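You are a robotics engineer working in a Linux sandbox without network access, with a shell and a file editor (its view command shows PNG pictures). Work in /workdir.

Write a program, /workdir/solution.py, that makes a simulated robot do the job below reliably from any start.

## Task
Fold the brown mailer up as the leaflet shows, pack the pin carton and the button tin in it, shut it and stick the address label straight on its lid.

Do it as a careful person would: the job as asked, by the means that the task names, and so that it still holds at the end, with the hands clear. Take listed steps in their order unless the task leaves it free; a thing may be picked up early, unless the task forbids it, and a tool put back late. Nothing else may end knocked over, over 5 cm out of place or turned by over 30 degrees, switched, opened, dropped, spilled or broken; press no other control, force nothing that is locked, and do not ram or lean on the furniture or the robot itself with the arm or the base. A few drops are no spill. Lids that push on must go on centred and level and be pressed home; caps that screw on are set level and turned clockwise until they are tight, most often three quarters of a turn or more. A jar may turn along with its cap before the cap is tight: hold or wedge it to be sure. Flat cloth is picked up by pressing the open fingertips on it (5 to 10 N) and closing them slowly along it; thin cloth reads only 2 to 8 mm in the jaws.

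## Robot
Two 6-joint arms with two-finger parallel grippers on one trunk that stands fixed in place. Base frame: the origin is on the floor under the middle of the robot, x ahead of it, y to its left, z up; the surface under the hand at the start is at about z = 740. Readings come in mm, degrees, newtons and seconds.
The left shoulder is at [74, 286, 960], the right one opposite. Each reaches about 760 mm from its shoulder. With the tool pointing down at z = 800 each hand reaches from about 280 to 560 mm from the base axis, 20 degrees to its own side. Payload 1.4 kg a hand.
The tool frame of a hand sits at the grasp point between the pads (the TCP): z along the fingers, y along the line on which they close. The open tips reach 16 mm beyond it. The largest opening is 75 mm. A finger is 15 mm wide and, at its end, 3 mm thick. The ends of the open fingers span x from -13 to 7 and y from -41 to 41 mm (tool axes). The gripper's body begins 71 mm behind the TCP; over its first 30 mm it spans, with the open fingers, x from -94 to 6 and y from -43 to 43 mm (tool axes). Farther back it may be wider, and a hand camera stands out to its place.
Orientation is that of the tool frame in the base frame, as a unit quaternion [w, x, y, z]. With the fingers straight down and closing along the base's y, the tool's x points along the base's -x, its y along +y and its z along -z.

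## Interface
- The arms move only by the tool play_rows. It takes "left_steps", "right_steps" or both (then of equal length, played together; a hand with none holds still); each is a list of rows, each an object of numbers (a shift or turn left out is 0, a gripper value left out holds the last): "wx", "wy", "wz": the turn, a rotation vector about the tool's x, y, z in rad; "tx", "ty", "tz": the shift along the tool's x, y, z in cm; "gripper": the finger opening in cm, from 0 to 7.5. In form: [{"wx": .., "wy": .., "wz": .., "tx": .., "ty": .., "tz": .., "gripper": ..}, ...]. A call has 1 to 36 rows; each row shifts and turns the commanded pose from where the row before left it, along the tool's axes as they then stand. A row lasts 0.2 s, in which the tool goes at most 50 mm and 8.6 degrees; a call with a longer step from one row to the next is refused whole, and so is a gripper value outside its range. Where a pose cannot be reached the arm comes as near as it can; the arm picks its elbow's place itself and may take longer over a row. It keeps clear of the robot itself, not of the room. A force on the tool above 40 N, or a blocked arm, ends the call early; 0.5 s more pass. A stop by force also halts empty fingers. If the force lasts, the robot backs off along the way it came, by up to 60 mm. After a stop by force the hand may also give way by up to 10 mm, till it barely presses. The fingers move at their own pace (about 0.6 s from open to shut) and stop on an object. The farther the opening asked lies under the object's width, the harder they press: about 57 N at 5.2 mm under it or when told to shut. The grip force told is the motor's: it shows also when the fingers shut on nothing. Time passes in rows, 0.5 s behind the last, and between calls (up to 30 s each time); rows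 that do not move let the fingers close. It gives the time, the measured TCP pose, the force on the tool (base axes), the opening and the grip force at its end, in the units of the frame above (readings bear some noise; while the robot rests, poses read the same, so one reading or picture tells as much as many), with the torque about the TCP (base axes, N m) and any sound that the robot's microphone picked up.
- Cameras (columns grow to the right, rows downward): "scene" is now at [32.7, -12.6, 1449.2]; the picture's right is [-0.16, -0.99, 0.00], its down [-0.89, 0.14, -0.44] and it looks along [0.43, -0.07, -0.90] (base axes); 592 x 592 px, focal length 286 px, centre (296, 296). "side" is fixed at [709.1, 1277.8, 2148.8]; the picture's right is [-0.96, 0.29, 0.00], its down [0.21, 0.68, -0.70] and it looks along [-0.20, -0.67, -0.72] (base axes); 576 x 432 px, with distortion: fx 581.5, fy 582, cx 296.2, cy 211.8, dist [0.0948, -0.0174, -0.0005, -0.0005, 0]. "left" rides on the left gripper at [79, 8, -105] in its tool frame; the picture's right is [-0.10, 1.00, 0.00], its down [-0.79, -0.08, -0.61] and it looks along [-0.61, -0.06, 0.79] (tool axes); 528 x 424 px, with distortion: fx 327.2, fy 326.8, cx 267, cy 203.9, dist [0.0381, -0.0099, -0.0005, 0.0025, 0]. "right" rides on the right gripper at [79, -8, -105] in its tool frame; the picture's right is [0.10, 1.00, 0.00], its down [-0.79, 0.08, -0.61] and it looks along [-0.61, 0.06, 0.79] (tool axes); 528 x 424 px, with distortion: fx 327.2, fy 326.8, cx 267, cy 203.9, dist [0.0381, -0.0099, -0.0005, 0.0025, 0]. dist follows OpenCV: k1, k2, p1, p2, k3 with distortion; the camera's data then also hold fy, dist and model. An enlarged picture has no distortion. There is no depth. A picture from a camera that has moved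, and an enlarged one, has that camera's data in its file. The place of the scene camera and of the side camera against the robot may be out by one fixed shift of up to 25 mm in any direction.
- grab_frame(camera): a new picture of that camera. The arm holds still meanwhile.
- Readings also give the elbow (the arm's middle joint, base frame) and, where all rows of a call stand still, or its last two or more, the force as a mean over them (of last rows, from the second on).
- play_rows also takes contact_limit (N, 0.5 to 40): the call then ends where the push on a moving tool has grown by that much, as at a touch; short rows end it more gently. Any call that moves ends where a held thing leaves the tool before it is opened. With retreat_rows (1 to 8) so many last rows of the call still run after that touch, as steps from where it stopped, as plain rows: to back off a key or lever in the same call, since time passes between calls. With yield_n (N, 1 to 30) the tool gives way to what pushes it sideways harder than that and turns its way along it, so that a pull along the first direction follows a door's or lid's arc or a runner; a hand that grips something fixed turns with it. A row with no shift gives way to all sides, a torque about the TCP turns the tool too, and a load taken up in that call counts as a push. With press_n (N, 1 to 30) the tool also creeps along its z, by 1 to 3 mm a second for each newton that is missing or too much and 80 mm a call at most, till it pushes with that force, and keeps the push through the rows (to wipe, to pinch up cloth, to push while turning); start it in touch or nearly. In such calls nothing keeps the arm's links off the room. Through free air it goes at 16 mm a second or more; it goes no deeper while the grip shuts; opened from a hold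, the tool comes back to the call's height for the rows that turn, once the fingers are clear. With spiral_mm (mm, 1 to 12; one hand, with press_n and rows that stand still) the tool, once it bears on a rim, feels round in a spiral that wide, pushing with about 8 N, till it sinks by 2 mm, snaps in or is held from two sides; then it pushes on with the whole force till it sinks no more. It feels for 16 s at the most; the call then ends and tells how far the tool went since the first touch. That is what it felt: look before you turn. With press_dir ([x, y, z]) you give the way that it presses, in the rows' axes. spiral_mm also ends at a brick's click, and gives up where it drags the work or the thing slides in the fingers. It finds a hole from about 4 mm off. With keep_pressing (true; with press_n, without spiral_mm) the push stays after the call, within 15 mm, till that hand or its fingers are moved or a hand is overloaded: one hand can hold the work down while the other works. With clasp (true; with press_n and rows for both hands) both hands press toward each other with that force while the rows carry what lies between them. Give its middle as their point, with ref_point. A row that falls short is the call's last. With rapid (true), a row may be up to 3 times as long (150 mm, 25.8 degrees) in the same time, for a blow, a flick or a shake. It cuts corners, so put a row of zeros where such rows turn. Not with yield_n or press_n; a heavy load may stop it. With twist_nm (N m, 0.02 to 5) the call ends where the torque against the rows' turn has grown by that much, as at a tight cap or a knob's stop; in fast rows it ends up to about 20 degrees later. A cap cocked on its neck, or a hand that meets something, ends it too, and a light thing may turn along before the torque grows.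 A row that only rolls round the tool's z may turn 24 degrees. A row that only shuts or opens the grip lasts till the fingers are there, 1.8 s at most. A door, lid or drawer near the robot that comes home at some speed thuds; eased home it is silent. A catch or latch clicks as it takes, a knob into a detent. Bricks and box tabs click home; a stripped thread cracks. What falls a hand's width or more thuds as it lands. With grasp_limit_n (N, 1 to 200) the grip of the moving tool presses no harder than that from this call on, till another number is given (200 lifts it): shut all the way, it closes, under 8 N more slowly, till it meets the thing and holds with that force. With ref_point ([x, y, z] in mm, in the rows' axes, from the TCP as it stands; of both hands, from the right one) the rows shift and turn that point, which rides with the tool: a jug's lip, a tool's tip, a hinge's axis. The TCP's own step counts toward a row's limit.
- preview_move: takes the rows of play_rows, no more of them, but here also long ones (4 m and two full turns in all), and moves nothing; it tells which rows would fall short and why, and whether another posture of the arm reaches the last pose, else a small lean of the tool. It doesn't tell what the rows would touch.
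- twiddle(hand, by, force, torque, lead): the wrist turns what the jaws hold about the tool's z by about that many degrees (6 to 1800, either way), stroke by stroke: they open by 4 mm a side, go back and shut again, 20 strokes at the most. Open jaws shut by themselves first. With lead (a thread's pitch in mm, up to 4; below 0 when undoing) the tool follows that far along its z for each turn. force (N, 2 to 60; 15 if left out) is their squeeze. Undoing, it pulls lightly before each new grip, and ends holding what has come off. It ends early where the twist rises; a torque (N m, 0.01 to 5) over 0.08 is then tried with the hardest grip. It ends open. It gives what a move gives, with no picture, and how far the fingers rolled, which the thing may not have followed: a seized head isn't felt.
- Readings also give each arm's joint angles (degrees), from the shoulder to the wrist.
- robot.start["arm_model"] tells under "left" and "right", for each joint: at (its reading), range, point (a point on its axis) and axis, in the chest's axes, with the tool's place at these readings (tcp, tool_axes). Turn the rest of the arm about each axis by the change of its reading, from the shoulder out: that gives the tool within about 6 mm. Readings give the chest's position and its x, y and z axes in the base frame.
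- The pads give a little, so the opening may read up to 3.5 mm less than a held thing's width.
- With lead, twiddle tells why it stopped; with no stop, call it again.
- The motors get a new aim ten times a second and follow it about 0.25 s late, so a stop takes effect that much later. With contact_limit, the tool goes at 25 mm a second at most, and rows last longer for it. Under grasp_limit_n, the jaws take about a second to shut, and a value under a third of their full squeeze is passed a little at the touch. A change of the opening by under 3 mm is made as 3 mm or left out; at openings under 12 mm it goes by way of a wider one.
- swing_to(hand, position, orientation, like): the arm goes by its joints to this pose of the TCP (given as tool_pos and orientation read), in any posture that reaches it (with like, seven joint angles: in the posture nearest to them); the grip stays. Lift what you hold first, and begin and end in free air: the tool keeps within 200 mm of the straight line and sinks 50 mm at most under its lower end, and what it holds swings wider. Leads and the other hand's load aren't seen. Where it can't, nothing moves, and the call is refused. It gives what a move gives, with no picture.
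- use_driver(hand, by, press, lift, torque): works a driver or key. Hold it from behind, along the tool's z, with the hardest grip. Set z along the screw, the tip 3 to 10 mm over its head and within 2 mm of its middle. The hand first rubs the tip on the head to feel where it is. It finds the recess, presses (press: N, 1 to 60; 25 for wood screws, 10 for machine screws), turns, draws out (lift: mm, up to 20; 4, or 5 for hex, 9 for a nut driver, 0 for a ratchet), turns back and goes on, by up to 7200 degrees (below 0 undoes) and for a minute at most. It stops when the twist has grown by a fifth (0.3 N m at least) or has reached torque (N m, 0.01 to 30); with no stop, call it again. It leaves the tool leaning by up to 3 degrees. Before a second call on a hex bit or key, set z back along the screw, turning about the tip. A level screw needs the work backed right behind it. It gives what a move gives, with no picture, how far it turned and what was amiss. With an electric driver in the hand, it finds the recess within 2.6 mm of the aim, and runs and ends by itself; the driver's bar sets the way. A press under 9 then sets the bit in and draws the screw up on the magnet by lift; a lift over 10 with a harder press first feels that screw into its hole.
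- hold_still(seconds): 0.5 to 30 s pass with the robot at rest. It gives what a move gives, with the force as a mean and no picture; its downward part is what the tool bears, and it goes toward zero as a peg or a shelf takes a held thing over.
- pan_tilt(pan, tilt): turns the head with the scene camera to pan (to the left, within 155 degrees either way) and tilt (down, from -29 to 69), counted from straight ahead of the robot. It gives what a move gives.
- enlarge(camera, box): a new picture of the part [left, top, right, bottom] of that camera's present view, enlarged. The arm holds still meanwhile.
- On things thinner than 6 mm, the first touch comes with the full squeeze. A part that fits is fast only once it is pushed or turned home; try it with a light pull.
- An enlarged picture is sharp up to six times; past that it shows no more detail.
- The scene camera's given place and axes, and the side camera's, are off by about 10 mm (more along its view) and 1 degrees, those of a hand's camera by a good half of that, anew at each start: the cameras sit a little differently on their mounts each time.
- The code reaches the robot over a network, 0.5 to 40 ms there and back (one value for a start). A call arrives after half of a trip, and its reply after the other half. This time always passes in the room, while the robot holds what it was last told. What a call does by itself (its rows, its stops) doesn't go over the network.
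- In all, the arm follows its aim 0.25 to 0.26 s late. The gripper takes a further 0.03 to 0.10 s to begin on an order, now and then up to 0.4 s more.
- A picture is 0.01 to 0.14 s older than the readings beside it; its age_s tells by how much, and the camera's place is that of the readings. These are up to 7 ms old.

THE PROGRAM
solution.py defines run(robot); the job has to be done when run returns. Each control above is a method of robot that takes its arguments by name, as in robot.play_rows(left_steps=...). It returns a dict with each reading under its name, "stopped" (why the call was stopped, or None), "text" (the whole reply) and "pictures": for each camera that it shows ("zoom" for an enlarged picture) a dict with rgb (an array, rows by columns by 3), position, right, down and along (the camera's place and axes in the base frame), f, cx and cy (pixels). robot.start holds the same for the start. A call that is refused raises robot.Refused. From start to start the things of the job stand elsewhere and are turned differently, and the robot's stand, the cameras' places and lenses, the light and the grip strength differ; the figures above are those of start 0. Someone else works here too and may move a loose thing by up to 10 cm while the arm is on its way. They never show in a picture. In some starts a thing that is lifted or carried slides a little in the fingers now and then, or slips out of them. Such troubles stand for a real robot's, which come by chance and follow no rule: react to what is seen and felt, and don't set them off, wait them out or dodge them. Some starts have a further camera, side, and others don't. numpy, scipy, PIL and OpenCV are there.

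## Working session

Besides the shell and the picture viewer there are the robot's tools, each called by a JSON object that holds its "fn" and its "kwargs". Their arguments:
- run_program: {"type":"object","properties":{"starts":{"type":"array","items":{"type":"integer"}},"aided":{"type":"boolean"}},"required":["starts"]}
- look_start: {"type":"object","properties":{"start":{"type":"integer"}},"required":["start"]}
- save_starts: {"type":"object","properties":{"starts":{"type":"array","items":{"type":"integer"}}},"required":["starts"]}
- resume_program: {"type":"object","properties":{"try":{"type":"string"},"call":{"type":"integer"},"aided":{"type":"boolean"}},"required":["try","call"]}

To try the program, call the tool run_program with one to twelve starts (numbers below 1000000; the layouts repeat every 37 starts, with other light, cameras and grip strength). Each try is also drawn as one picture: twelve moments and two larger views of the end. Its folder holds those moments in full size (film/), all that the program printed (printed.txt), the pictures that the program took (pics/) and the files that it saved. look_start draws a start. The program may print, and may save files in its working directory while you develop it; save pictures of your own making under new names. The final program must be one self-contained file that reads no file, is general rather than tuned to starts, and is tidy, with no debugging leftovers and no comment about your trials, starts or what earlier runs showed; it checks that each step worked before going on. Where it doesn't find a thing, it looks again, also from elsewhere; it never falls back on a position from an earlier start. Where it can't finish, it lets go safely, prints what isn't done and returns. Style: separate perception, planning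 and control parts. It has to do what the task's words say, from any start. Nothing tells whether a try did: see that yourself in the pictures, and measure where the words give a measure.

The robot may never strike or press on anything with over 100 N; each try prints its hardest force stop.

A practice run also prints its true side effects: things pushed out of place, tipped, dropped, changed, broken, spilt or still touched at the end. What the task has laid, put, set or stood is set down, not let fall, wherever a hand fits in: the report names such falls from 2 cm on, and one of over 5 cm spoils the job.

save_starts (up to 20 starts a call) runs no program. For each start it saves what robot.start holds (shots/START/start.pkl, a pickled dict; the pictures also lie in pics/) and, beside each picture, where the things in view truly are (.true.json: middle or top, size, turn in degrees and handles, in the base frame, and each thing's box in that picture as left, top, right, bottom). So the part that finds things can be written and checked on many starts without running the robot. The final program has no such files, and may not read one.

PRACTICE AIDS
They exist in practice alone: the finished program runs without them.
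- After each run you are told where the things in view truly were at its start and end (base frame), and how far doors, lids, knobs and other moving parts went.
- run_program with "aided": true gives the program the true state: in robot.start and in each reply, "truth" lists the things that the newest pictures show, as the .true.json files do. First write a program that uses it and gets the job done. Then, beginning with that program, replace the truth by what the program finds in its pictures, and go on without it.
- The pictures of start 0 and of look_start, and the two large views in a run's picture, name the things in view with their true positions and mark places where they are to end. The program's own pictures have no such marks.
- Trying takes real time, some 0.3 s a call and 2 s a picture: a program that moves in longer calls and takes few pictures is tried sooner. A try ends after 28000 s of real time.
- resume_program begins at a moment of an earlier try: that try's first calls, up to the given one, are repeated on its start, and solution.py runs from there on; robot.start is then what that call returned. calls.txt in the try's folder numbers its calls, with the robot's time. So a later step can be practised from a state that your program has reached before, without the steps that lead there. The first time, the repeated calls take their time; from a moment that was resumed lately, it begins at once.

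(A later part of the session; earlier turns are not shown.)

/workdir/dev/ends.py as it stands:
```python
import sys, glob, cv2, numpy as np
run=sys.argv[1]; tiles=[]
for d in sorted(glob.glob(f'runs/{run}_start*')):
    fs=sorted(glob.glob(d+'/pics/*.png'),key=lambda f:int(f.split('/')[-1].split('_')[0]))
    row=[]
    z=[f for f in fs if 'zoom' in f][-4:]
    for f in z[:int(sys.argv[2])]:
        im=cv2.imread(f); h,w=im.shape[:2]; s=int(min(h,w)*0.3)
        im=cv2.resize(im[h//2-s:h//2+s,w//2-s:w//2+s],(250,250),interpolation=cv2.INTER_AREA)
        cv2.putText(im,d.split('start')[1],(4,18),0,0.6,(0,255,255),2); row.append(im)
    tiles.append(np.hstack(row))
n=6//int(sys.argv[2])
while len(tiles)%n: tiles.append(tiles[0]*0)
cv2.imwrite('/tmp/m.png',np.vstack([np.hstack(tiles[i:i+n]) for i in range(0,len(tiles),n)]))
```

View /tmp/m.png

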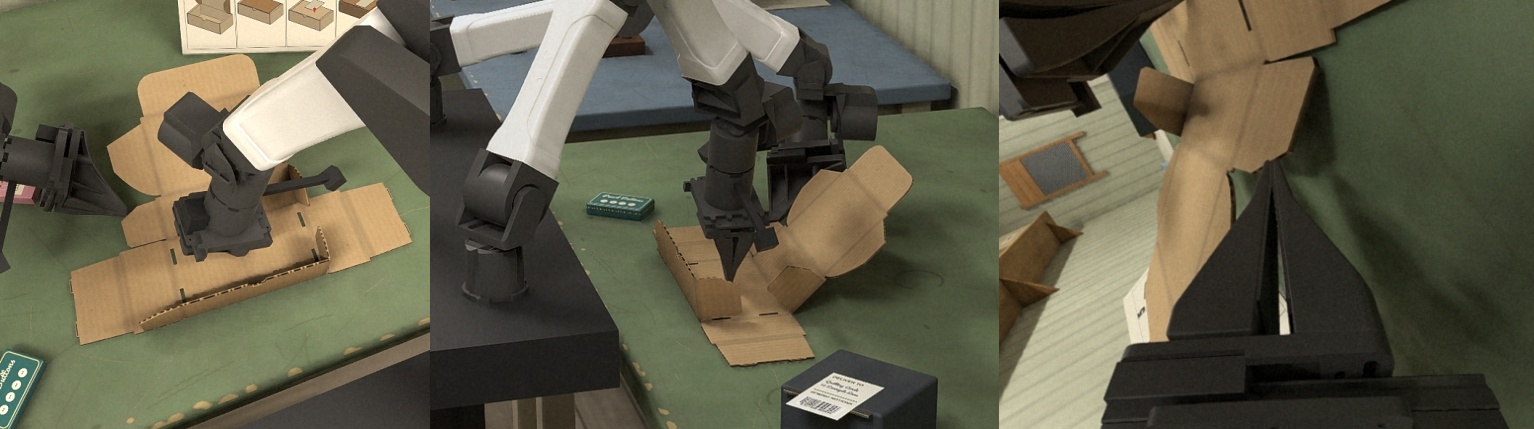

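```bash
cd /workdir && cat src/*.py | cmp - solution.py && echo clean && wc -l solution.py src/*.py && grep -n "def pushes" -A60 src/e_strokes.py | head -130
```

```text
clean
  3013 solution.py
   340 src/a_geom.py
   166 src/b_model.py
   373 src/c_see.py
   178 src/c_track.py
   453 src/d_plan.py
   631 src/e_strokes.py
   185 src/f_control.py
   328 src/g_hands.py
   359 src/h_job.py
  6026 total
303:def pushes(mailer, name, top, spot, wait, arch=0, firm=0):
304-    """Ways to push a flap over with the shut fingertips at a spot (along its crease, out).
305-
306-    Midway they rise by arch, and push by firm (N) harder than the crease's spring asks.
307-    """
308-    folded, kept = mailer.but(**{name: top}), mailer.but(**{name: sprung_back(top) - top / 14})
309-    shapes, last = [mailer] + mailer.towards(folded, 8) + folded.towards(kept, 3), 8
310-    creases, angles = np.array([shape.crease(name) for shape in shapes]), np.array([shape[name] for shape in shapes])
311-    normals = np.array([C[:3, :3] @ over_flap(angle + 90, 1) for C, angle in zip(creases, angles)])
312-    rests = [max(angles[0], sprung_back(angle)) for angle in np.maximum.accumulate(angles)]
313-    forces = normals * CREASE_SPRING * crease_length(name) * np.maximum(angles - rests, 0)[:, None] / spot[1]
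314-    forces[:last] += normals[:last] * firm * np.interp(angles[:last], [0, 50, top], [0.6, 1, 0])[:, None]
315-    points = np.array([apply(C, over_flap(angle, spot[1], spot[0])) for C, angle in zip(creases, angles)])
316-    points[:last, 2] += arch * np.interp(angles[:last], [0, 30, 60, 130], [0, 0.7, 1, 0])
317-    shares, strokes = (angles - angles[0]) / (top - angles[0]), []
318-    for heading, lean, swing, twist in product(range(0, 360, 18), (25, 40, 55), (0, 30, 55), range(0, 360, 40)):
319-        R = turn(creases[0, :3, 0], swing * shares) @ attitude(heading, lean) @ turn(EZ, twist)
320-        facing = np.einsum("nij,ni->nj", R, normals)
321-
322-        def at(i, off=0, rise=0, **options):
323-            force, off = forces[i] * (not off), off + CARD / 2 + np.abs(facing[i]) @ [6.5, 3, 0]
324-            pose = tool_at(points[i] - off * normals[i] + rise * (EZ - R[i, :, 2]) / 2, R[i])
325-            return Step(pose, 0, force=force, shape=shapes[i], **options)
326-        if facing[0, 2] > -0.4 and facing[last, 2] > 0:
327-            work = [at(0, 20, 70), at(0, 20, exact=True)] + [at(i) for i in range(last)] + [at(last, wait=wait)]
328-            leave = [at(i) for i in range(last + 1, len(shapes) - 1)] + [at(-1, 7), at(-1, 9, 70)]
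329-            strokes.append(Stroke(work, leave, (), hanging_on(name), top / 2 - swing / 10))
330-    return roomy(strokes, mailer, 6)
331-
332-
333-def ear_pushes(mailer, name):
334-    """Ways to turn an ear in, wholly or by half. Pushed high up, it would bend its wall in and jam on the card below."""
335-    def low(step):
336-        balls, radii = Arm.hand_balls(step.pose[None], 0)[0, Arm.FINGERS], Arm.RADII[Arm.FINGERS]
337-        return (step.shape.distances(balls)[among([name])][0] > radii)[balls[:, 2] > 34].all()
338-    spot = (-12 * np.sign(mailer.crease(name)[2, 0]), 37)
339-    strokes = [stroke for top in (145, 90) if top > mailer[name] + 60 for stroke in pushes(mailer, name, top, spot, top / 24, 7)]
340-    return with_holds(mailer, [stroke for stroke in strokes
341-                               if all(low(step) for step in stroke.work if 5 < step.shape[name] < 50)])
342-
343-
344-def roll_overs(mailer, letter):
345-    """Ways to roll a raised side over the ears and to press it home, while the other hand keeps the front upright.
346-
347-    The leading fingertip rides on the inner wall; the trailing one comes to lie outside the outer wall.
348-    A front wall that leant inward would bar the side's top with its corner.
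349-    """
350-    upright = mailer.but(front=87.5)
351-    holds, mailer = wall_holds(mailer, upright), upright
352-    side, (outer, top, inner) = 1 if letter == "R" else -1, side_panels(letter)[:3]
353-    now, curl = mailer[outer], mailer[top] + mailer[inner]
354-
355-    def riding(upright, curled, roll, off=CARD / 2, out=190):
356-        more = max(0, curled - curl)
357-        bend = min(90, mailer[top] + 0.7 * more)
358-        shape = mailer.but(**{outer: upright, top: bend, inner: curl + more - bend})
359-        x, _, z = apply(shape.folded(inner), [side * out, 0, -off]) * [side, 1, 1]
360-        opening = (4 - (x - 93.3) * sind(upright) + z * cosd(upright)) / sind(upright + roll)
361-        return x, z, roll, np.clip(opening, 45, 70), shape
362-
363-    def scooping(upright, radius, roll, off):
```

```bash
cd /workdir && cat src/h_job.py
```

```text
# =========================================================================== control: the job

class Job:
    """Does the steps one after the other, and looks after each whether it has worked."""

    def __init__(self, robot):
        self.motion, self.world = Motion(robot), World()
        self.arms = self.motion.arms
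        self.planner = Planner(self.world, self.arms)
        self.hands = Hands(self.motion, Eyes(robot, self.arms), self.planner)
        self.lookout = Lookout(self.hands)
        self.packed = []  # the corners of the items in the mailer, against its base
        self.tried = 0  # strokes made so far for the step in hand

    @property
    def mailer(self):
        return self.world.mailer

    def slide(self, route):
        """Slide the mailer along a route, as far as the hands can go; where they get nowhere is shunned from then on."""
        before, (plan, place) = self.mailer, self.planner.tow(route)
        if plan:
            done = self.hands.perform(plan)
        else:
            strokes, place = self.planner.drag(route)
            if not strokes:
                self.planner.shunned.extend(route[1:])
                return
            done = self.hands.drag(strokes)
        if done:
            self.world.mailer = self.mailer.but(place)
        self.lookout.look()
        if self.mailer.offset(before) < 5:
            self.planner.shunned.append(route[-1])

    def attempts(self, count):
        """Count some attempts, with more and more liberty to do things in another way."""
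        for attempt in range(count):
            self.planner.whim = 5 * attempt
            yield attempt

    def prepare(self, what, ways, **options):
        """A plan for one of the strokes that ways gives, the mailer being slid to where it can be made."""
        self.planner.shunned.clear()
        for _ in range(10):
            strokes, holds = ways()
            plan = self.planner.here(strokes, holds, **options)
            if plan:
                return plan
            route = self.planner.route(strokes, holds, 24, **options)
            if route is None:
                break
            self.slide(route)
            self.planner.whim += 3
        raise Trouble("there is no room on the table for " + what)

    def level(self):
        """A mailer that has tipped onto its lid is patted down; if it tips again, its back wall is folded further."""
        for attempt in range(3):
            if self.mailer["rear"] > 4:
                self.hands.perform(self.prepare("setting the mailer down", lambda: (
                    wall_pushes(self.mailer.but(rear=0), "back", 100) if attempt else (pats(self.mailer), None))))
                self.lookout.look()

    def achieve(self, what, done, ways, tries=6):
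        """Repeat the strokes that ways gives until done says so."""
        for self.tried in self.attempts(tries):
            self.level()
            if done():
                return
            self.hands.perform(self.prepare(what, ways))
            self.lookout.look()
        if not done():
            raise Trouble(what + " did not work")

    def set_up(self):
        self.lookout.calibrate()
        self.lookout.survey()
        self.lookout.look()

    def lay_out(self):
        """Turn the flat mailer so that its front is about towards the robot; later steps slide it on as they need."""
        for _ in self.attempts(6):
            route = self.planner.route(front_folds(self.mailer.but(front=45), [59]))
            if route is None or norm((route[-1] - route[0]) * [1, 1, 3]) < 70:
                return
            self.slide(route)

    def raise_walls(self):
        """The back wall is half raised first, as a low lid tips the mailer and an upright one is in the hands' way."""
        def lift(name, least):
            self.achieve(f"lifting the {name} wall", lambda: self.mailer[name] > least,
                         lambda: (lifts(self.mailer, name, self.tried), None), 8)

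        def push(name, least, top):
            self.achieve(f"folding the {name} wall", lambda: self.mailer[name] > least,
                         lambda: wall_pushes(self.mailer, name, top + min(2 * self.tried, 7)))
        lift("back", 27)
        lift("front", 39)
        self.achieve("folding the front wall", lambda: self.mailer["front"] > 62, lambda: (front_folds(self.mailer), None), 4)
        push("back", 42, 100)
        push("front", 75, 149)
        push("back", 83, 149)

    def turn_ears(self):
        for name in ("back_earR", "front_earR", "back_earL", "front_earL"):
            self.achieve("turning an ear in", lambda: self.mailer[name] > 68,
                         lambda: ear_pushes(self.mailer, name), 6)

    def close_sides(self):
        for letter in "LRLR":
            if not self.mailer.side_is_home(letter):
                self.close_side(letter)

    def close_side(self, letter):
        """A side that looks closed, but whose tabs were not heard to click, is pressed twice more."""
        def done():
            return self.mailer.side_is_home(letter) and (self.motion.clicks > clicks or len(pressings) > 1)

        def ways():
            for ear in ("back_ear" + letter, "front_ear" + letter):
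                if self.mailer[ear] < 58:
                    return ear_pushes(self.mailer, ear)
            if self.mailer["outer" + letter] < 32:
                return side_lifts(self.mailer, letter)
            lean = self.mailer["back"] + self.mailer["lid"] / 2
            loose = not any(map(self.mailer.side_is_home, "LR"))
            if loose and not 84.5 < lean < 90 and not {self.tried - 2, self.tried - 1} <= settings:
                settings.add(self.tried)
                return back_settings(self.mailer)
            if self.mailer.side_is_home(letter):
                pressings.add(self.tried)
            return roll_overs(self.mailer, letter)
        settings, pressings, clicks = set(), set(), self.motion.clicks
        self.achieve("closing a side", done, ways, 10)

    def pack(self, name, x, squeeze):
        """Set an item down in the mailer, x to the right of its middle, holding it with a force of squeeze."""
        def picks(arm):
            plans = {pitch: self.planner.here(item_picks(self.mailer, things[name], pitch, squeeze), spare=[name], arms=[arm])
                     for pitch in ITEM_PITCHES}
            return {pitch: plan for pitch, plan in plans.items() if plan}

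        def ways():
            for pitch in pitches:
                drops.update(dict.fromkeys(item_drops(self.mailer, name, item_grip(pitch), squeeze, x), pitch))
            return list(drops), None

        def in_place(arm):
            return confirmed or self.lookout.still_at(arm, name, things[name].T)

        things = self.world.things
        for attempt in self.attempts(10):
            before, drops = things[name], {}
            self.lookout.find_item(name)
            confirmed = attempt > 0 and gap(before.T, things[name].T)[0] < 5
            if self.mailer.holds(things[name]):
                item = things.pop(name)
                self.packed.append(apply(inverse(self.mailer.base) @ item.T, item.outline))
                return
            arm = max(self.arms, key=lambda arm: len(picks(arm)))
            pitches = list(picks(arm))
            if pitches:
                drop = self.prepare("packing", ways, spare=ITEMS, arms=[arm])
                self.hands.make_way(arm, self.mailer.base @ drop.stroke.poses)
                pick = picks(arm).get(drops[drop.stroke])
                if pick and self.hands.perform(pick, check=in_place):
                    self.transfer(name, pick, x, squeeze)
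            elif attempt % 2 == 0 and norm((self.mailer.place - self.planner.HANDY)[:2]) > 130:  # it may be in the hand's way
                route = self.planner.route(item_drops(self.mailer, name, item_grip(ITEM_PITCHES[1]), squeeze, x), away=80)
                if route is not None:
                    self.slide(route)
            else:
                plan, shift = self.planner.fetch(name)
                if self.hands.perform(plan, check=in_place):
                    things[name] = things[name].at(frame(shift) @ things[name].T)
        raise Trouble(f"packing the {name} did not work")

    def transfer(self, name, pick, x, squeeze):
        """Carry an item that has been picked up into the mailer; if that cannot be done, put it back."""
        arm, base, item = pick.arm, self.mailer.base, self.world.things.pop(name)
        grip = inverse(item.T) @ base @ pick.stroke.work[-1].pose
        try:
            self.set_down(arm, name, grip, x, squeeze)
            T = arm.pose @ inverse(grip)
            item = item.at(level_frame([*T[:2, 3], bearing(T[:3, 0])], item.T[2, 3]))
        except Trouble:
            self.hands.carry(arm, base @ pick.stroke.poses[-1], item_load(name, grip))
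            self.motion.follow(arm, pick.stroke.work[::-1], base)
        finally:
            self.world.things[name] = item
        self.hands.busy.discard(arm)

    def set_down(self, arm, name, grip, x, squeeze):
        """Lower a held item into the mailer and let go of it, unless it slips out on the way."""
        def holding():
            return abs(arm.opening - ITEMS[name][1]) < 6

        def planned(grip):
            return self.planner.here(item_drops(self.mailer, name, grip, squeeze, x, floor), spare=ITEMS, arms=[arm])

        floor = ITEM_HEIGHT * any((corners[:, 0] * np.sign(x)).max() > 4 for corners in self.packed)
        for _ in range(4):
            plan = planned(grip)
            if not (holding() and plan):
                break
            self.hands.make_way(arm, self.mailer.base @ plan.stroke.poses)
            arrived = self.hands.carry(arm, self.mailer.base @ plan.stroke.poses[0], item_load(name, grip))
            if arrived and self.hands.mailer_stays(arm):
                drop = (planned(self.lookout.grip_on(arm, name, grip)) or plan).stroke
                if holding() and self.motion.follow(arm, [step._replace(opening=0) for step in drop.work], self.mailer.base):
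                    self.hands.finish(arm, drop)
                    return
        if arm.opening > 8:
            raise Trouble(f"the {name} cannot be set down")

    def fold_wing(self, letter):
        self.achieve("folding a wing", lambda: self.mailer["wing" + letter] > 90 - 2 * self.tried,
                     lambda: (wing_folds(self.mailer, letter), wall_holds(self.mailer, self.mailer)), 4)

    def fold_tuck(self):
        """The tuck flap is to keep enough of its fold to be guided in, and enough spring to keep the lid shut."""
        self.achieve("folding the tuck flap", lambda: self.mailer["tuck"] > 57 - self.tried,
                     lambda: tuck_folds(self.mailer, 112 + 3 * self.tried))

    def shut_lid(self):
        def ways():
            if self.mailer["lid"] > 63 and self.mailer["tuck"] > 85:
                return lid_presses(self.mailer), None
            return lid_raisings(self.mailer) if self.mailer["lid"] > 30 else tuck_ins(self.mailer)
        self.achieve("shutting the lid", lambda: self.mailer["lid"] > 87, ways, 6)

    def take_label(self, used):
        """Peel the label off its feeder; gives the hand's grip on it and the plan for pressing it on, or None.

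        The grip is added to those used, and is rather one that is not among them.
        """
        def picks(arm):
            plans = {grip: self.planner.here(label_picks(self.mailer, label, grip), margin=margin, spare=["feeder"], arms=[arm])
                     for grip in LABEL_GRIPS}
            return {grip: plan for grip, plan in plans.items() if plan}

        def ways():
            for grip, pick in grips.items():
                lays.update(dict.fromkeys(label_lays(self.mailer, grip, pick.stroke.merit - 25 * used.count(grip)), grip))
            return label_dabs(self.mailer, [(0, 22)]), list(lays)

        def in_place(arm):
            return self.tried > 0 and gap(before, label)[0] < 5 or self.lookout.still_at(arm, "label", label)

        before = self.world.label
        self.lookout.find_label()
        label, lays = self.world.label, {}
        for margin in (0, -4, -7):
            arm = max(self.arms, key=lambda arm: len(picks(arm)))
            grips = picks(arm)
            if len(grips) > 1:
                break
        if not grips:
            raise Trouble("the label is out of reach")
        plan = self.prepare("sticking the label on", ways, arms=[self.planner.other(arm)])
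        used.append(lays[plan.hold])
        pick = picks(arm).get(used[-1])
        if pick and (self.hands.perform(pick, check=in_place) or arm.opening < 3):
            return used[-1], plan
        return None

    def lay_label(self, grip, plan):
        """Bring the held label square over its place, lay it on and press it, and let go; False if it is not in the hand."""
        presser, press, arm, lay = plan
        move, load = np.eye(4), TIP + [[-30, 0, LABEL_FREE], [30, 0, LABEL_FREE]]
        for _ in range(3):
            self.hands.make_way(arm, self.mailer.base @ lay.poses)
            if self.hands.carry(arm, self.mailer.base @ lay.poses[0], load) and self.hands.mailer_stays(arm):
                break
        self.hands.travel(presser, self.planner.vantage(presser, 20))
        for _ in range(5):
            self.motion.follow(arm, [lay.work[1]._replace(exact=False)], move @ self.mailer.base)
            label = self.lookout.label_in(arm, grip)
            if label is None:
                self.hands.back_off(arm)
                return False
            more = squaring(self.mailer, label)
            far, angle = gap(label, more @ label)
            if far < 4 and angle < 2.5:
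                break
            move = blend(move, more @ move, 0.8)
        if self.hands.work(arm, lay.work[2:], move):
            pressing = self.hands.begin(presser, press)
            self.hands.finish(arm, lay, move)
            if pressing:
                self.hands.finish(presser, press)
        return True

    def stick_label(self):
        spots, used, taken = list(product((-18, 18), (34, 17, 0, -17, -35))), [], None
        for self.tried in self.attempts(7):
            if self.lookout.label_on_lid() is None:
                try:
                    taken = self.take_label(used)
                except Trouble:
                    if not taken:  # else it may still cling to a finger
                        raise
                if taken:
                    self.lay_label(*taken)
                self.lookout.look()
            elif self.hands.perform(self.prepare("pressing the label on", lambda: (label_dabs(self.mailer, spots), None))):
                self.lookout.look()
                label = self.lookout.label_on_lid()
                if label is not None and abs(bearing(label[:3, 0])) < 6:
                    return
                break
        raise Trouble("the label does not lie straight on the lid")

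    def stand_clear(self):
        self.hands.let_go()
        for arm in self.arms:
            self.hands.go(arm, self.planner.parked(arm))

    def steps(self):
        """What is to be done, in the leaflet's order."""
        return {
            "finding the things": self.set_up,
            "laying the mailer out": self.lay_out,
            "raising the front and back walls": self.raise_walls,
            "turning the ears in": self.turn_ears,
            "closing the sides": self.close_sides,
            "packing the button tin": lambda: self.pack("button tin", 34, 12),
            "packing the pin carton": lambda: self.pack("pin carton", -32, 6),
            "folding the right wing": lambda: self.fold_wing("R"),
            "folding the tuck flap": self.fold_tuck,
            "folding the left wing": lambda: self.fold_wing("L"),
            "shutting the lid": self.shut_lid,
            "sticking the label on": self.stick_label,
            "seeing that the lid stays shut": self.shut_lid,
        }


def run(robot):
    job, troubles = Job(robot), (Trouble, robot.Refused)
    left = job.steps()
    try:
        for name, step in list(left.items()):
            try:
                step()
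            except troubles:
                job.hands.let_go()
                if job.lookout.seen:
                    job.lookout.look()
                step()
            del left[name]
    except troubles as trouble:
        print(f"Stopped: {trouble}. Not done: {', '.join(left)}.")
    try:
        job.stand_clear()
    except troubles as trouble:
        print(f"The hands are not parked: {trouble}.")
```

```bash
cd /workdir && python3 dev/ends.py 154 3; cat src/g_hands.py
```

```text
# =========================================================================== control: working with the hands

class Hands:
    """Carries plans out."""

    def __init__(self, motion, eyes, planner):
        self.motion, self.eyes, self.planner = motion, eyes, planner
        self.world, self.arms, self.busy = planner.world, planner.arms, planner.busy

    def way_to(self, arm, goal, opening, load=None):
        """Rows that lead through free air to the joint readings goal; the other arm is parked if it bars the way."""
        try:
            return np.vstack([arm.aim, self.planner.path(arm, goal, opening, load)])
        except Trouble:
            other = self.planner.other(arm)
            if other in self.busy:
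                raise
            self.motion.glide(other, self.planner.path(other, self.planner.parked(other), other.opening), other.opening)
            return np.vstack([arm.aim, self.planner.path(arm, goal, opening, load)])

    def travel(self, arm, goal, opening=75):
        """Take an arm through free air to the joint readings goal."""
        for _ in range(2):
            if np.abs(goal - arm.aim).max() < 1e-3:
                return
            narrow = min(opening, arm.opening)
            rows = self.way_to(arm, goal, narrow)
            if self.motion.glide(arm, np.vstack([rows[1:], goal]), [narrow] * (len(rows) - 1) + [opening]):
                return self.motion.trim(arm, 0.7)
            self.motion.glide(arm, rows[norm(rows - arm.q).argmin()::-1][:4], narrow)
        raise Trouble(f"the {arm.hand} arm is blocked")

    def carry(self, arm, pose, load):
        """Take a hand and the points of its load to a pose; False if the robot stopped on the way."""
        self.busy.add(arm)
        return self.motion.glide(arm, self.way_to(arm, arm.reach(pose)[0], arm.opening, load)[1:], 0, carrying=True)

    def park(self, arm):
        self.travel(arm, self.planner.parked(arm))

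    def make_way(self, arm, poses):
        """Park the other arm if it stands where an arm is to go."""
        other = self.planner.other(arm)
        if other not in self.busy and apart(arm.balls(arm.reach(poses)[0], 75), other.standing).min() < 50:
            self.park(other)

    def go(self, arm, goal):
        self.make_way(arm, arm.pose_at(goal))
        self.travel(arm, goal)

    def back_off(self, arm):
        """Let go, and draw the fingers out."""
        opening = min(75, arm.opening + 16) if arm.opening > 1.2 else 0
        self.busy.discard(arm)
        for _ in range(3):
            self.motion.play({arm: [(arm.aim, opening)] * 3})
            if self.motion.glide(arm, self.planner.way_out(arm), opening):
                return

    def let_go(self):
        for arm in sorted(self.busy, key=lambda arm: -arm.pose[2, 3]):
            self.back_off(arm)

    def work(self, arm, steps, move=np.eye(4)):
        """Follow steps that are given against the mailer's base, displaced by a move, and back off if that fails."""
        done = self.motion.follow(arm, steps, move @ self.world.mailer.base)
        if not done:
            self.back_off(arm)
        return done

    def mailer_stays(self, arm):
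        """Glance at the mailer before a hand touches it; False if it has been moved by more than a stroke can allow for."""
        before = self.world.mailer
        views = [self.eyes.view(camera, widened(before.corners, 110)) for camera in islice(self.eyes.fixed, 1)]
        self.world.mailer = displaced(views + [self.eyes.view(arm.hand)], before)
        return self.world.mailer.offset(before) < 18

    def begin(self, arm, stroke, check=None):
        """Bring a hand to a stroke's first step and, if check agrees there, do its work; if False, the hand is clear."""
        try:
            self.travel(arm, arm.reach(self.world.mailer.base @ stroke.poses[0])[0], stroke.openings[0])
        except Trouble:
            return False
        if check and not check(arm):
            return False
        self.busy.add(arm)
        return self.work(arm, stroke.work[1:])

    def finish(self, arm, stroke, move=np.eye(4)):
        done = self.work(arm, stroke.leave, move)
        self.busy.discard(arm)
        return done

    def perform(self, plan, check=None):
        """Do a stroke, with the other hand holding the mailer or out of the way; False if it was broken off.

        check tells a hand that has come near whether its goal is still in place, if that is not the mailer.
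        """
        world, before, (arm, stroke, helper, hold) = self.world, self.world.mailer, plan
        check = check or self.mailer_stays

        def expect(step):
            folds = step.shape.folds if step.shape else {}
            world.mailer = world.mailer.but(**{name: angle for name, angle in folds.items() if angle != before[name]})

        self.make_way(helper or arm, before.base @ (hold or stroke).poses)
        if hold:
            if not self.begin(helper, hold, check):
                return False
            expect(hold.work[-1])
        pressed = hold and len(hold.footing)
        done = self.begin(arm, stroke, None if pressed else check) and self.finish(arm, stroke)
        if done:
            expect(stroke.leave[-1])
        if hold:
            self.make_way(helper, before.base @ hold.poses)
            self.finish(helper, hold)
            expect(hold.leave[-1])
        world.mailer = world.mailer.but(heel=0)
        return done

    def drag(self, strokes):
        """Slide the mailer under the fingertips of both hands."""
        self.make_way(self.arms[0], self.world.mailer.base @ strokes[self.arms[0]].poses[:3])
        pressing = list(takewhile(lambda arm: self.begin(arm, strokes[arm], self.mailer_stays), self.arms))
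        base = self.world.mailer.base

        def catching_up(arm):
            last, rest = strokes[arm].leave[-4:-2]
            lag = (apply(last.pose, TIP) - apply(inverse(base) @ arm.pose, TIP)) * [1, 1, 0]
            return [last._replace(pose=frame(unit(lag) * min(norm(lag), 30)) @ last.pose), rest]
        done = (len(pressing) == 2 and self.motion.follow_together({arm: strokes[arm].leave[:-3] for arm in pressing}, base)
                and self.motion.follow_together({arm: catching_up(arm) for arm in pressing}, base))
        for arm in pressing:
            if done:
                self.work(arm, strokes[arm].leave[-2:])
            else:
                self.back_off(arm)
        self.busy.clear()
        return done


# =========================================================================== control: looking about

class Lookout:
    """Brings the cameras to where they see something, and keeps the world up to date."""

    def __init__(self, hands):
        self.eyes, self.hands, self.planner, self.world, self.arms = hands.eyes, hands, hands.planner, hands.world, hands.arms
        self.seen = None  # the mailer at the last look

    def watch(self, aside=0):
        """Put both hands where their cameras overlook the mailer."""
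        goals = {arm: self.planner.vantage(arm, aside) for arm in self.arms}
        for arm in sorted(goals, key=lambda arm: -apart(arm.balls(goals[arm], 75), self.planner.other(arm).standing)[0]):
            self.hands.go(arm, goals[arm])

    def overviews(self):
        """Views of the table, first from the fixed cameras and then from the hands as they go over it."""
        for camera in self.eyes.fixed:
            yield self.eyes.view(camera, rectangle(700, 1400) + [500, 0, TABLE])
        for (x, y), arm in product(((430, 330), (430, 80), (300, 480), (560, 400)), self.arms):
            self.hands.go(arm, self.planner.looks_down(arm, np.array([x, y * arm.side, TABLE]), (400, 460))[0])
            yield self.eyes.view(arm.hand)

    def find_blank(self):
        """Find the flat mailer in some overview, and make sure of it with the hands' cameras."""
        world = self.world
        for view in self.overviews():
            guess, share = locate([view], Mailer([410, 40, 0]), 270, 180)
            if share > 0.25:
                world.mailer = guess
                self.watch()
                world.mailer = locate([self.eyes.view(hand) for hand in HANDS], guess, 180, 180)[0]
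                self.watch()
                if any(self.sight_blank(hand, 90)[1] is not None for hand in HANDS):
                    return
        raise Trouble("the mailer is not to be seen")

    def sight_blank(self, hand, within):
        """The frame of a hand's camera against the flat mailer, with its covariance."""
        mailer, view = self.world.mailer, self.eyes.view(hand)
        view.T = mailer.base @ inverse(locate([view], mailer, within, 0)[0].base) @ view.T
        spread = camera_by_blank(view, mailer)
        return inverse(mailer.base) @ view.T, spread

    def aligned(self, camera):
        """A view of a fixed camera, with the frame in which it sees the flat mailer at its place."""
        mailer, T = self.world.mailer, self.eyes.fixed[camera]
        for within in (300, 60):
            view = self.eyes.view(camera, widened(mailer.corners, within), T)
            aim_at_blank(view, mailer, within)
            T = view.T
        camera_by_blank(view, mailer)
        return view

    def calibrate(self):
        """Measure the errors of the arms and of the cameras, with the flat mailer as the target, which has to lie still."""
        def bearings():
            return unit(apply(inverse(self.aligned("scene").T), self.world.mailer.corners))

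        self.watch()
        for _ in range(3):
            self.find_blank()
            for arm in self.arms:
                self.hands.park(arm)
            before = bearings()
            self.measure_arms()
            if norm(bearings() - before).max() < 0.0015:
                break
        for camera, told in list(self.eyes.fixed.items()):
            view = self.aligned(camera)
            far, angle = gap(told, view.T)
            if far < 100 and angle < 6 and shares_seen([view], self.world.mailer)["base"] > 0.6:
                self.eyes.fixed[camera] = view.T
            else:  # something is in this camera's way
                del self.eyes.fixed[camera], self.eyes.lenses[camera]

    def measure_arms(self):
        world, sightings = self.world, []
        for arm in self.arms:
            for count, q in enumerate(self.planner.round_trip(arm, apply(world.mailer.base, 50 * EY), 12)):
                self.hands.travel(arm, q)
                camera, spread = self.sight_blank(arm.hand, 90 if count < 4 else 45)
                if spread is not None:
                    sightings.append(Sighting(arm, arm.q, arm.way, camera, spread))
                    if count in (0, 3):
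                        world.mailer = calibrate(self.arms, sightings, world.mailer)
            self.hands.park(arm)
        world.mailer = calibrate(self.arms, sightings, world.mailer)

    def survey(self):
        """Find the table's edge and all that stands on it."""
        views = list(islice(self.overviews(), len(self.eyes.fixed) + 2))
        self.world.edge = find_table_edge(views)
        self.world.things["leaflet"] = find_leaflet(views) or self.world.things["leaflet"]
        self.find_label()
        for name in ITEMS:
            self.find_item(name)

    def spot(self, view, name, near, within):
        view.hide(self.world.things["leaflet"])
        return find_thing(view, name, near, within)

    def find(self, name, z, last, tolerance):
        """Frame of a thing, which is looked for from close by: where it was last seen, then wherever it seems to be."""
        def guesses():
            if last is not None:
                yield np.r_[last[:2, 3], z]
            for view in self.overviews():
                T, error = self.spot(view, name, [420, 0, z], 680)
                if error < 18:
                    yield T[:3, 3]

        for near in guesses():
            arm = self.planner.nearest(near)
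            for q in self.planner.looks_down(arm, near, (240, 290)):
                self.hands.go(arm, q)
                view = self.eyes.view(arm.hand, widened(near[None], 130))
                T, error = self.spot(view, name, near, 150)
                if error < tolerance:
                    fitted, share = fit_thing([view], name, T, [0, 0, 3, 5, 5, 0])
                    if share > 0.6:
                        return fitted if name in ITEMS else T
        raise Trouble(f"the {name} is not to be seen")

    def find_item(self, name):
        world, last = self.world, self.world.things.get(name)
        packed = last is not None and world.mailer.holds(last)
        T = self.find(name, TABLE + ITEM_HEIGHT / 2 + CARD * packed, last and last.T, 16)
        world.things[name] = Prism(T, rectangle(*ITEMS[name]), ITEM_HEIGHT)

    def find_label(self):
        world = self.world
        world.label = self.find("label", TABLE + FEEDER_HEIGHT, world.label, 5)
        world.things["feeder"] = Prism(world.label @ frame([0, 28, -FEEDER_HEIGHT / 2]), rectangle(120, 143), FEEDER_HEIGHT)

    def still_at(self, arm, name, T):
        """Whether a hand that has come near a thing sees it where it was."""
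        seen, share = fit_thing([self.eyes.view(arm.hand, widened(T[None, :3, 3], 110))], name, T, [0, 0, 8, 15, 15, 0])
        far, angle = gap(T, seen)
        return share > 0.6 and far < (9 if name in ITEMS else 16) and angle < 9

    def grip_on(self, arm, name, grip):
        """The tool's frame against the item that it holds, which may have slid between the fingers."""
        view, T = self.eyes.view(arm.hand), arm.pose @ inverse(grip)
        away = np.sign((T - view.T)[:3, 3] @ T[:3, 0])  # the far half of its top mirrors the room
        view.hide(Prism(T @ frame(40 * away * EX), rectangle(90, 70), ITEM_HEIGHT))
        seen, share = fit_thing([view], name, T, [0, 1.5, 0, 8, 1, 2])
        return inverse(seen) @ arm.pose if share > 0.6 else grip

    def label_in(self, arm, grip):
        """Frame of the label that a hand holds over the mailer, or None if it is not there."""
        world, droop = self.world, about((LABEL[1] / 2 - LABEL_FREE) * EY, EX, -6)
        T = arm.pose @ inverse(peeled(0, 0, *grip)) @ droop
        points = widened(np.vstack([world.mailer.corners, T[:3, 3]]), 40)
        views = [self.eyes.view(camera, points) for camera in (self.planner.other(arm).hand, *self.eyes.fixed)]
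        box = fit_shape(views, world.mailer, {}, (4, 3, 2))
        T, share = fit_thing(views, "label", T, [3, 1, 8, 8, 5, 3])
        return world.mailer.base @ inverse(box.base) @ T if share > 0.6 else None

    def label_on_lid(self):
        """Frame of the label against its place on the lid, or None if it is not seen there."""
        seat = self.world.mailer.base @ label_seat(self.world.mailer)
        views = [self.eyes.view(camera, widened(seat[None, :3, 3], 110)) for camera in self.eyes.lenses]
        T, share = fit_thing(views, "label", seat, [0, 0, 8, 15, 15, 2])
        return inverse(seat) @ T if share > 0.6 and gap(seat, T)[0] < 60 else None

    def look(self):
        """See where the mailer is and how it is folded; if it is not made out, look again from elsewhere."""
        world, around, best = self.world, 60, (0.6, None)
        for aside in (0, 20, -25, 35, 0):
            self.watch(aside)
            views = [self.eyes.view(camera, widened(world.mailer.corners, around)) for camera in self.eyes.lenses]
            mailer, share = track(views, self.seen or world.mailer, world.mailer)
            if share > 0.75 and mailer.offset(world.mailer) < 70 and around == 60:
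                best = share, mailer
                break
            if share > 0.6:
                best = max(best, (share, mailer), key=lambda each: each[0])
                world.mailer, around = world.mailer.but(mailer.place), 60
            else:
                world.mailer, around = locate(views, world.mailer, 240, 180)[0], 220 if around == 60 else 60
        if best[1] is None:
            raise Trouble("the mailer cannot be made out")
        self.seen = world.mailer = best[1]
```

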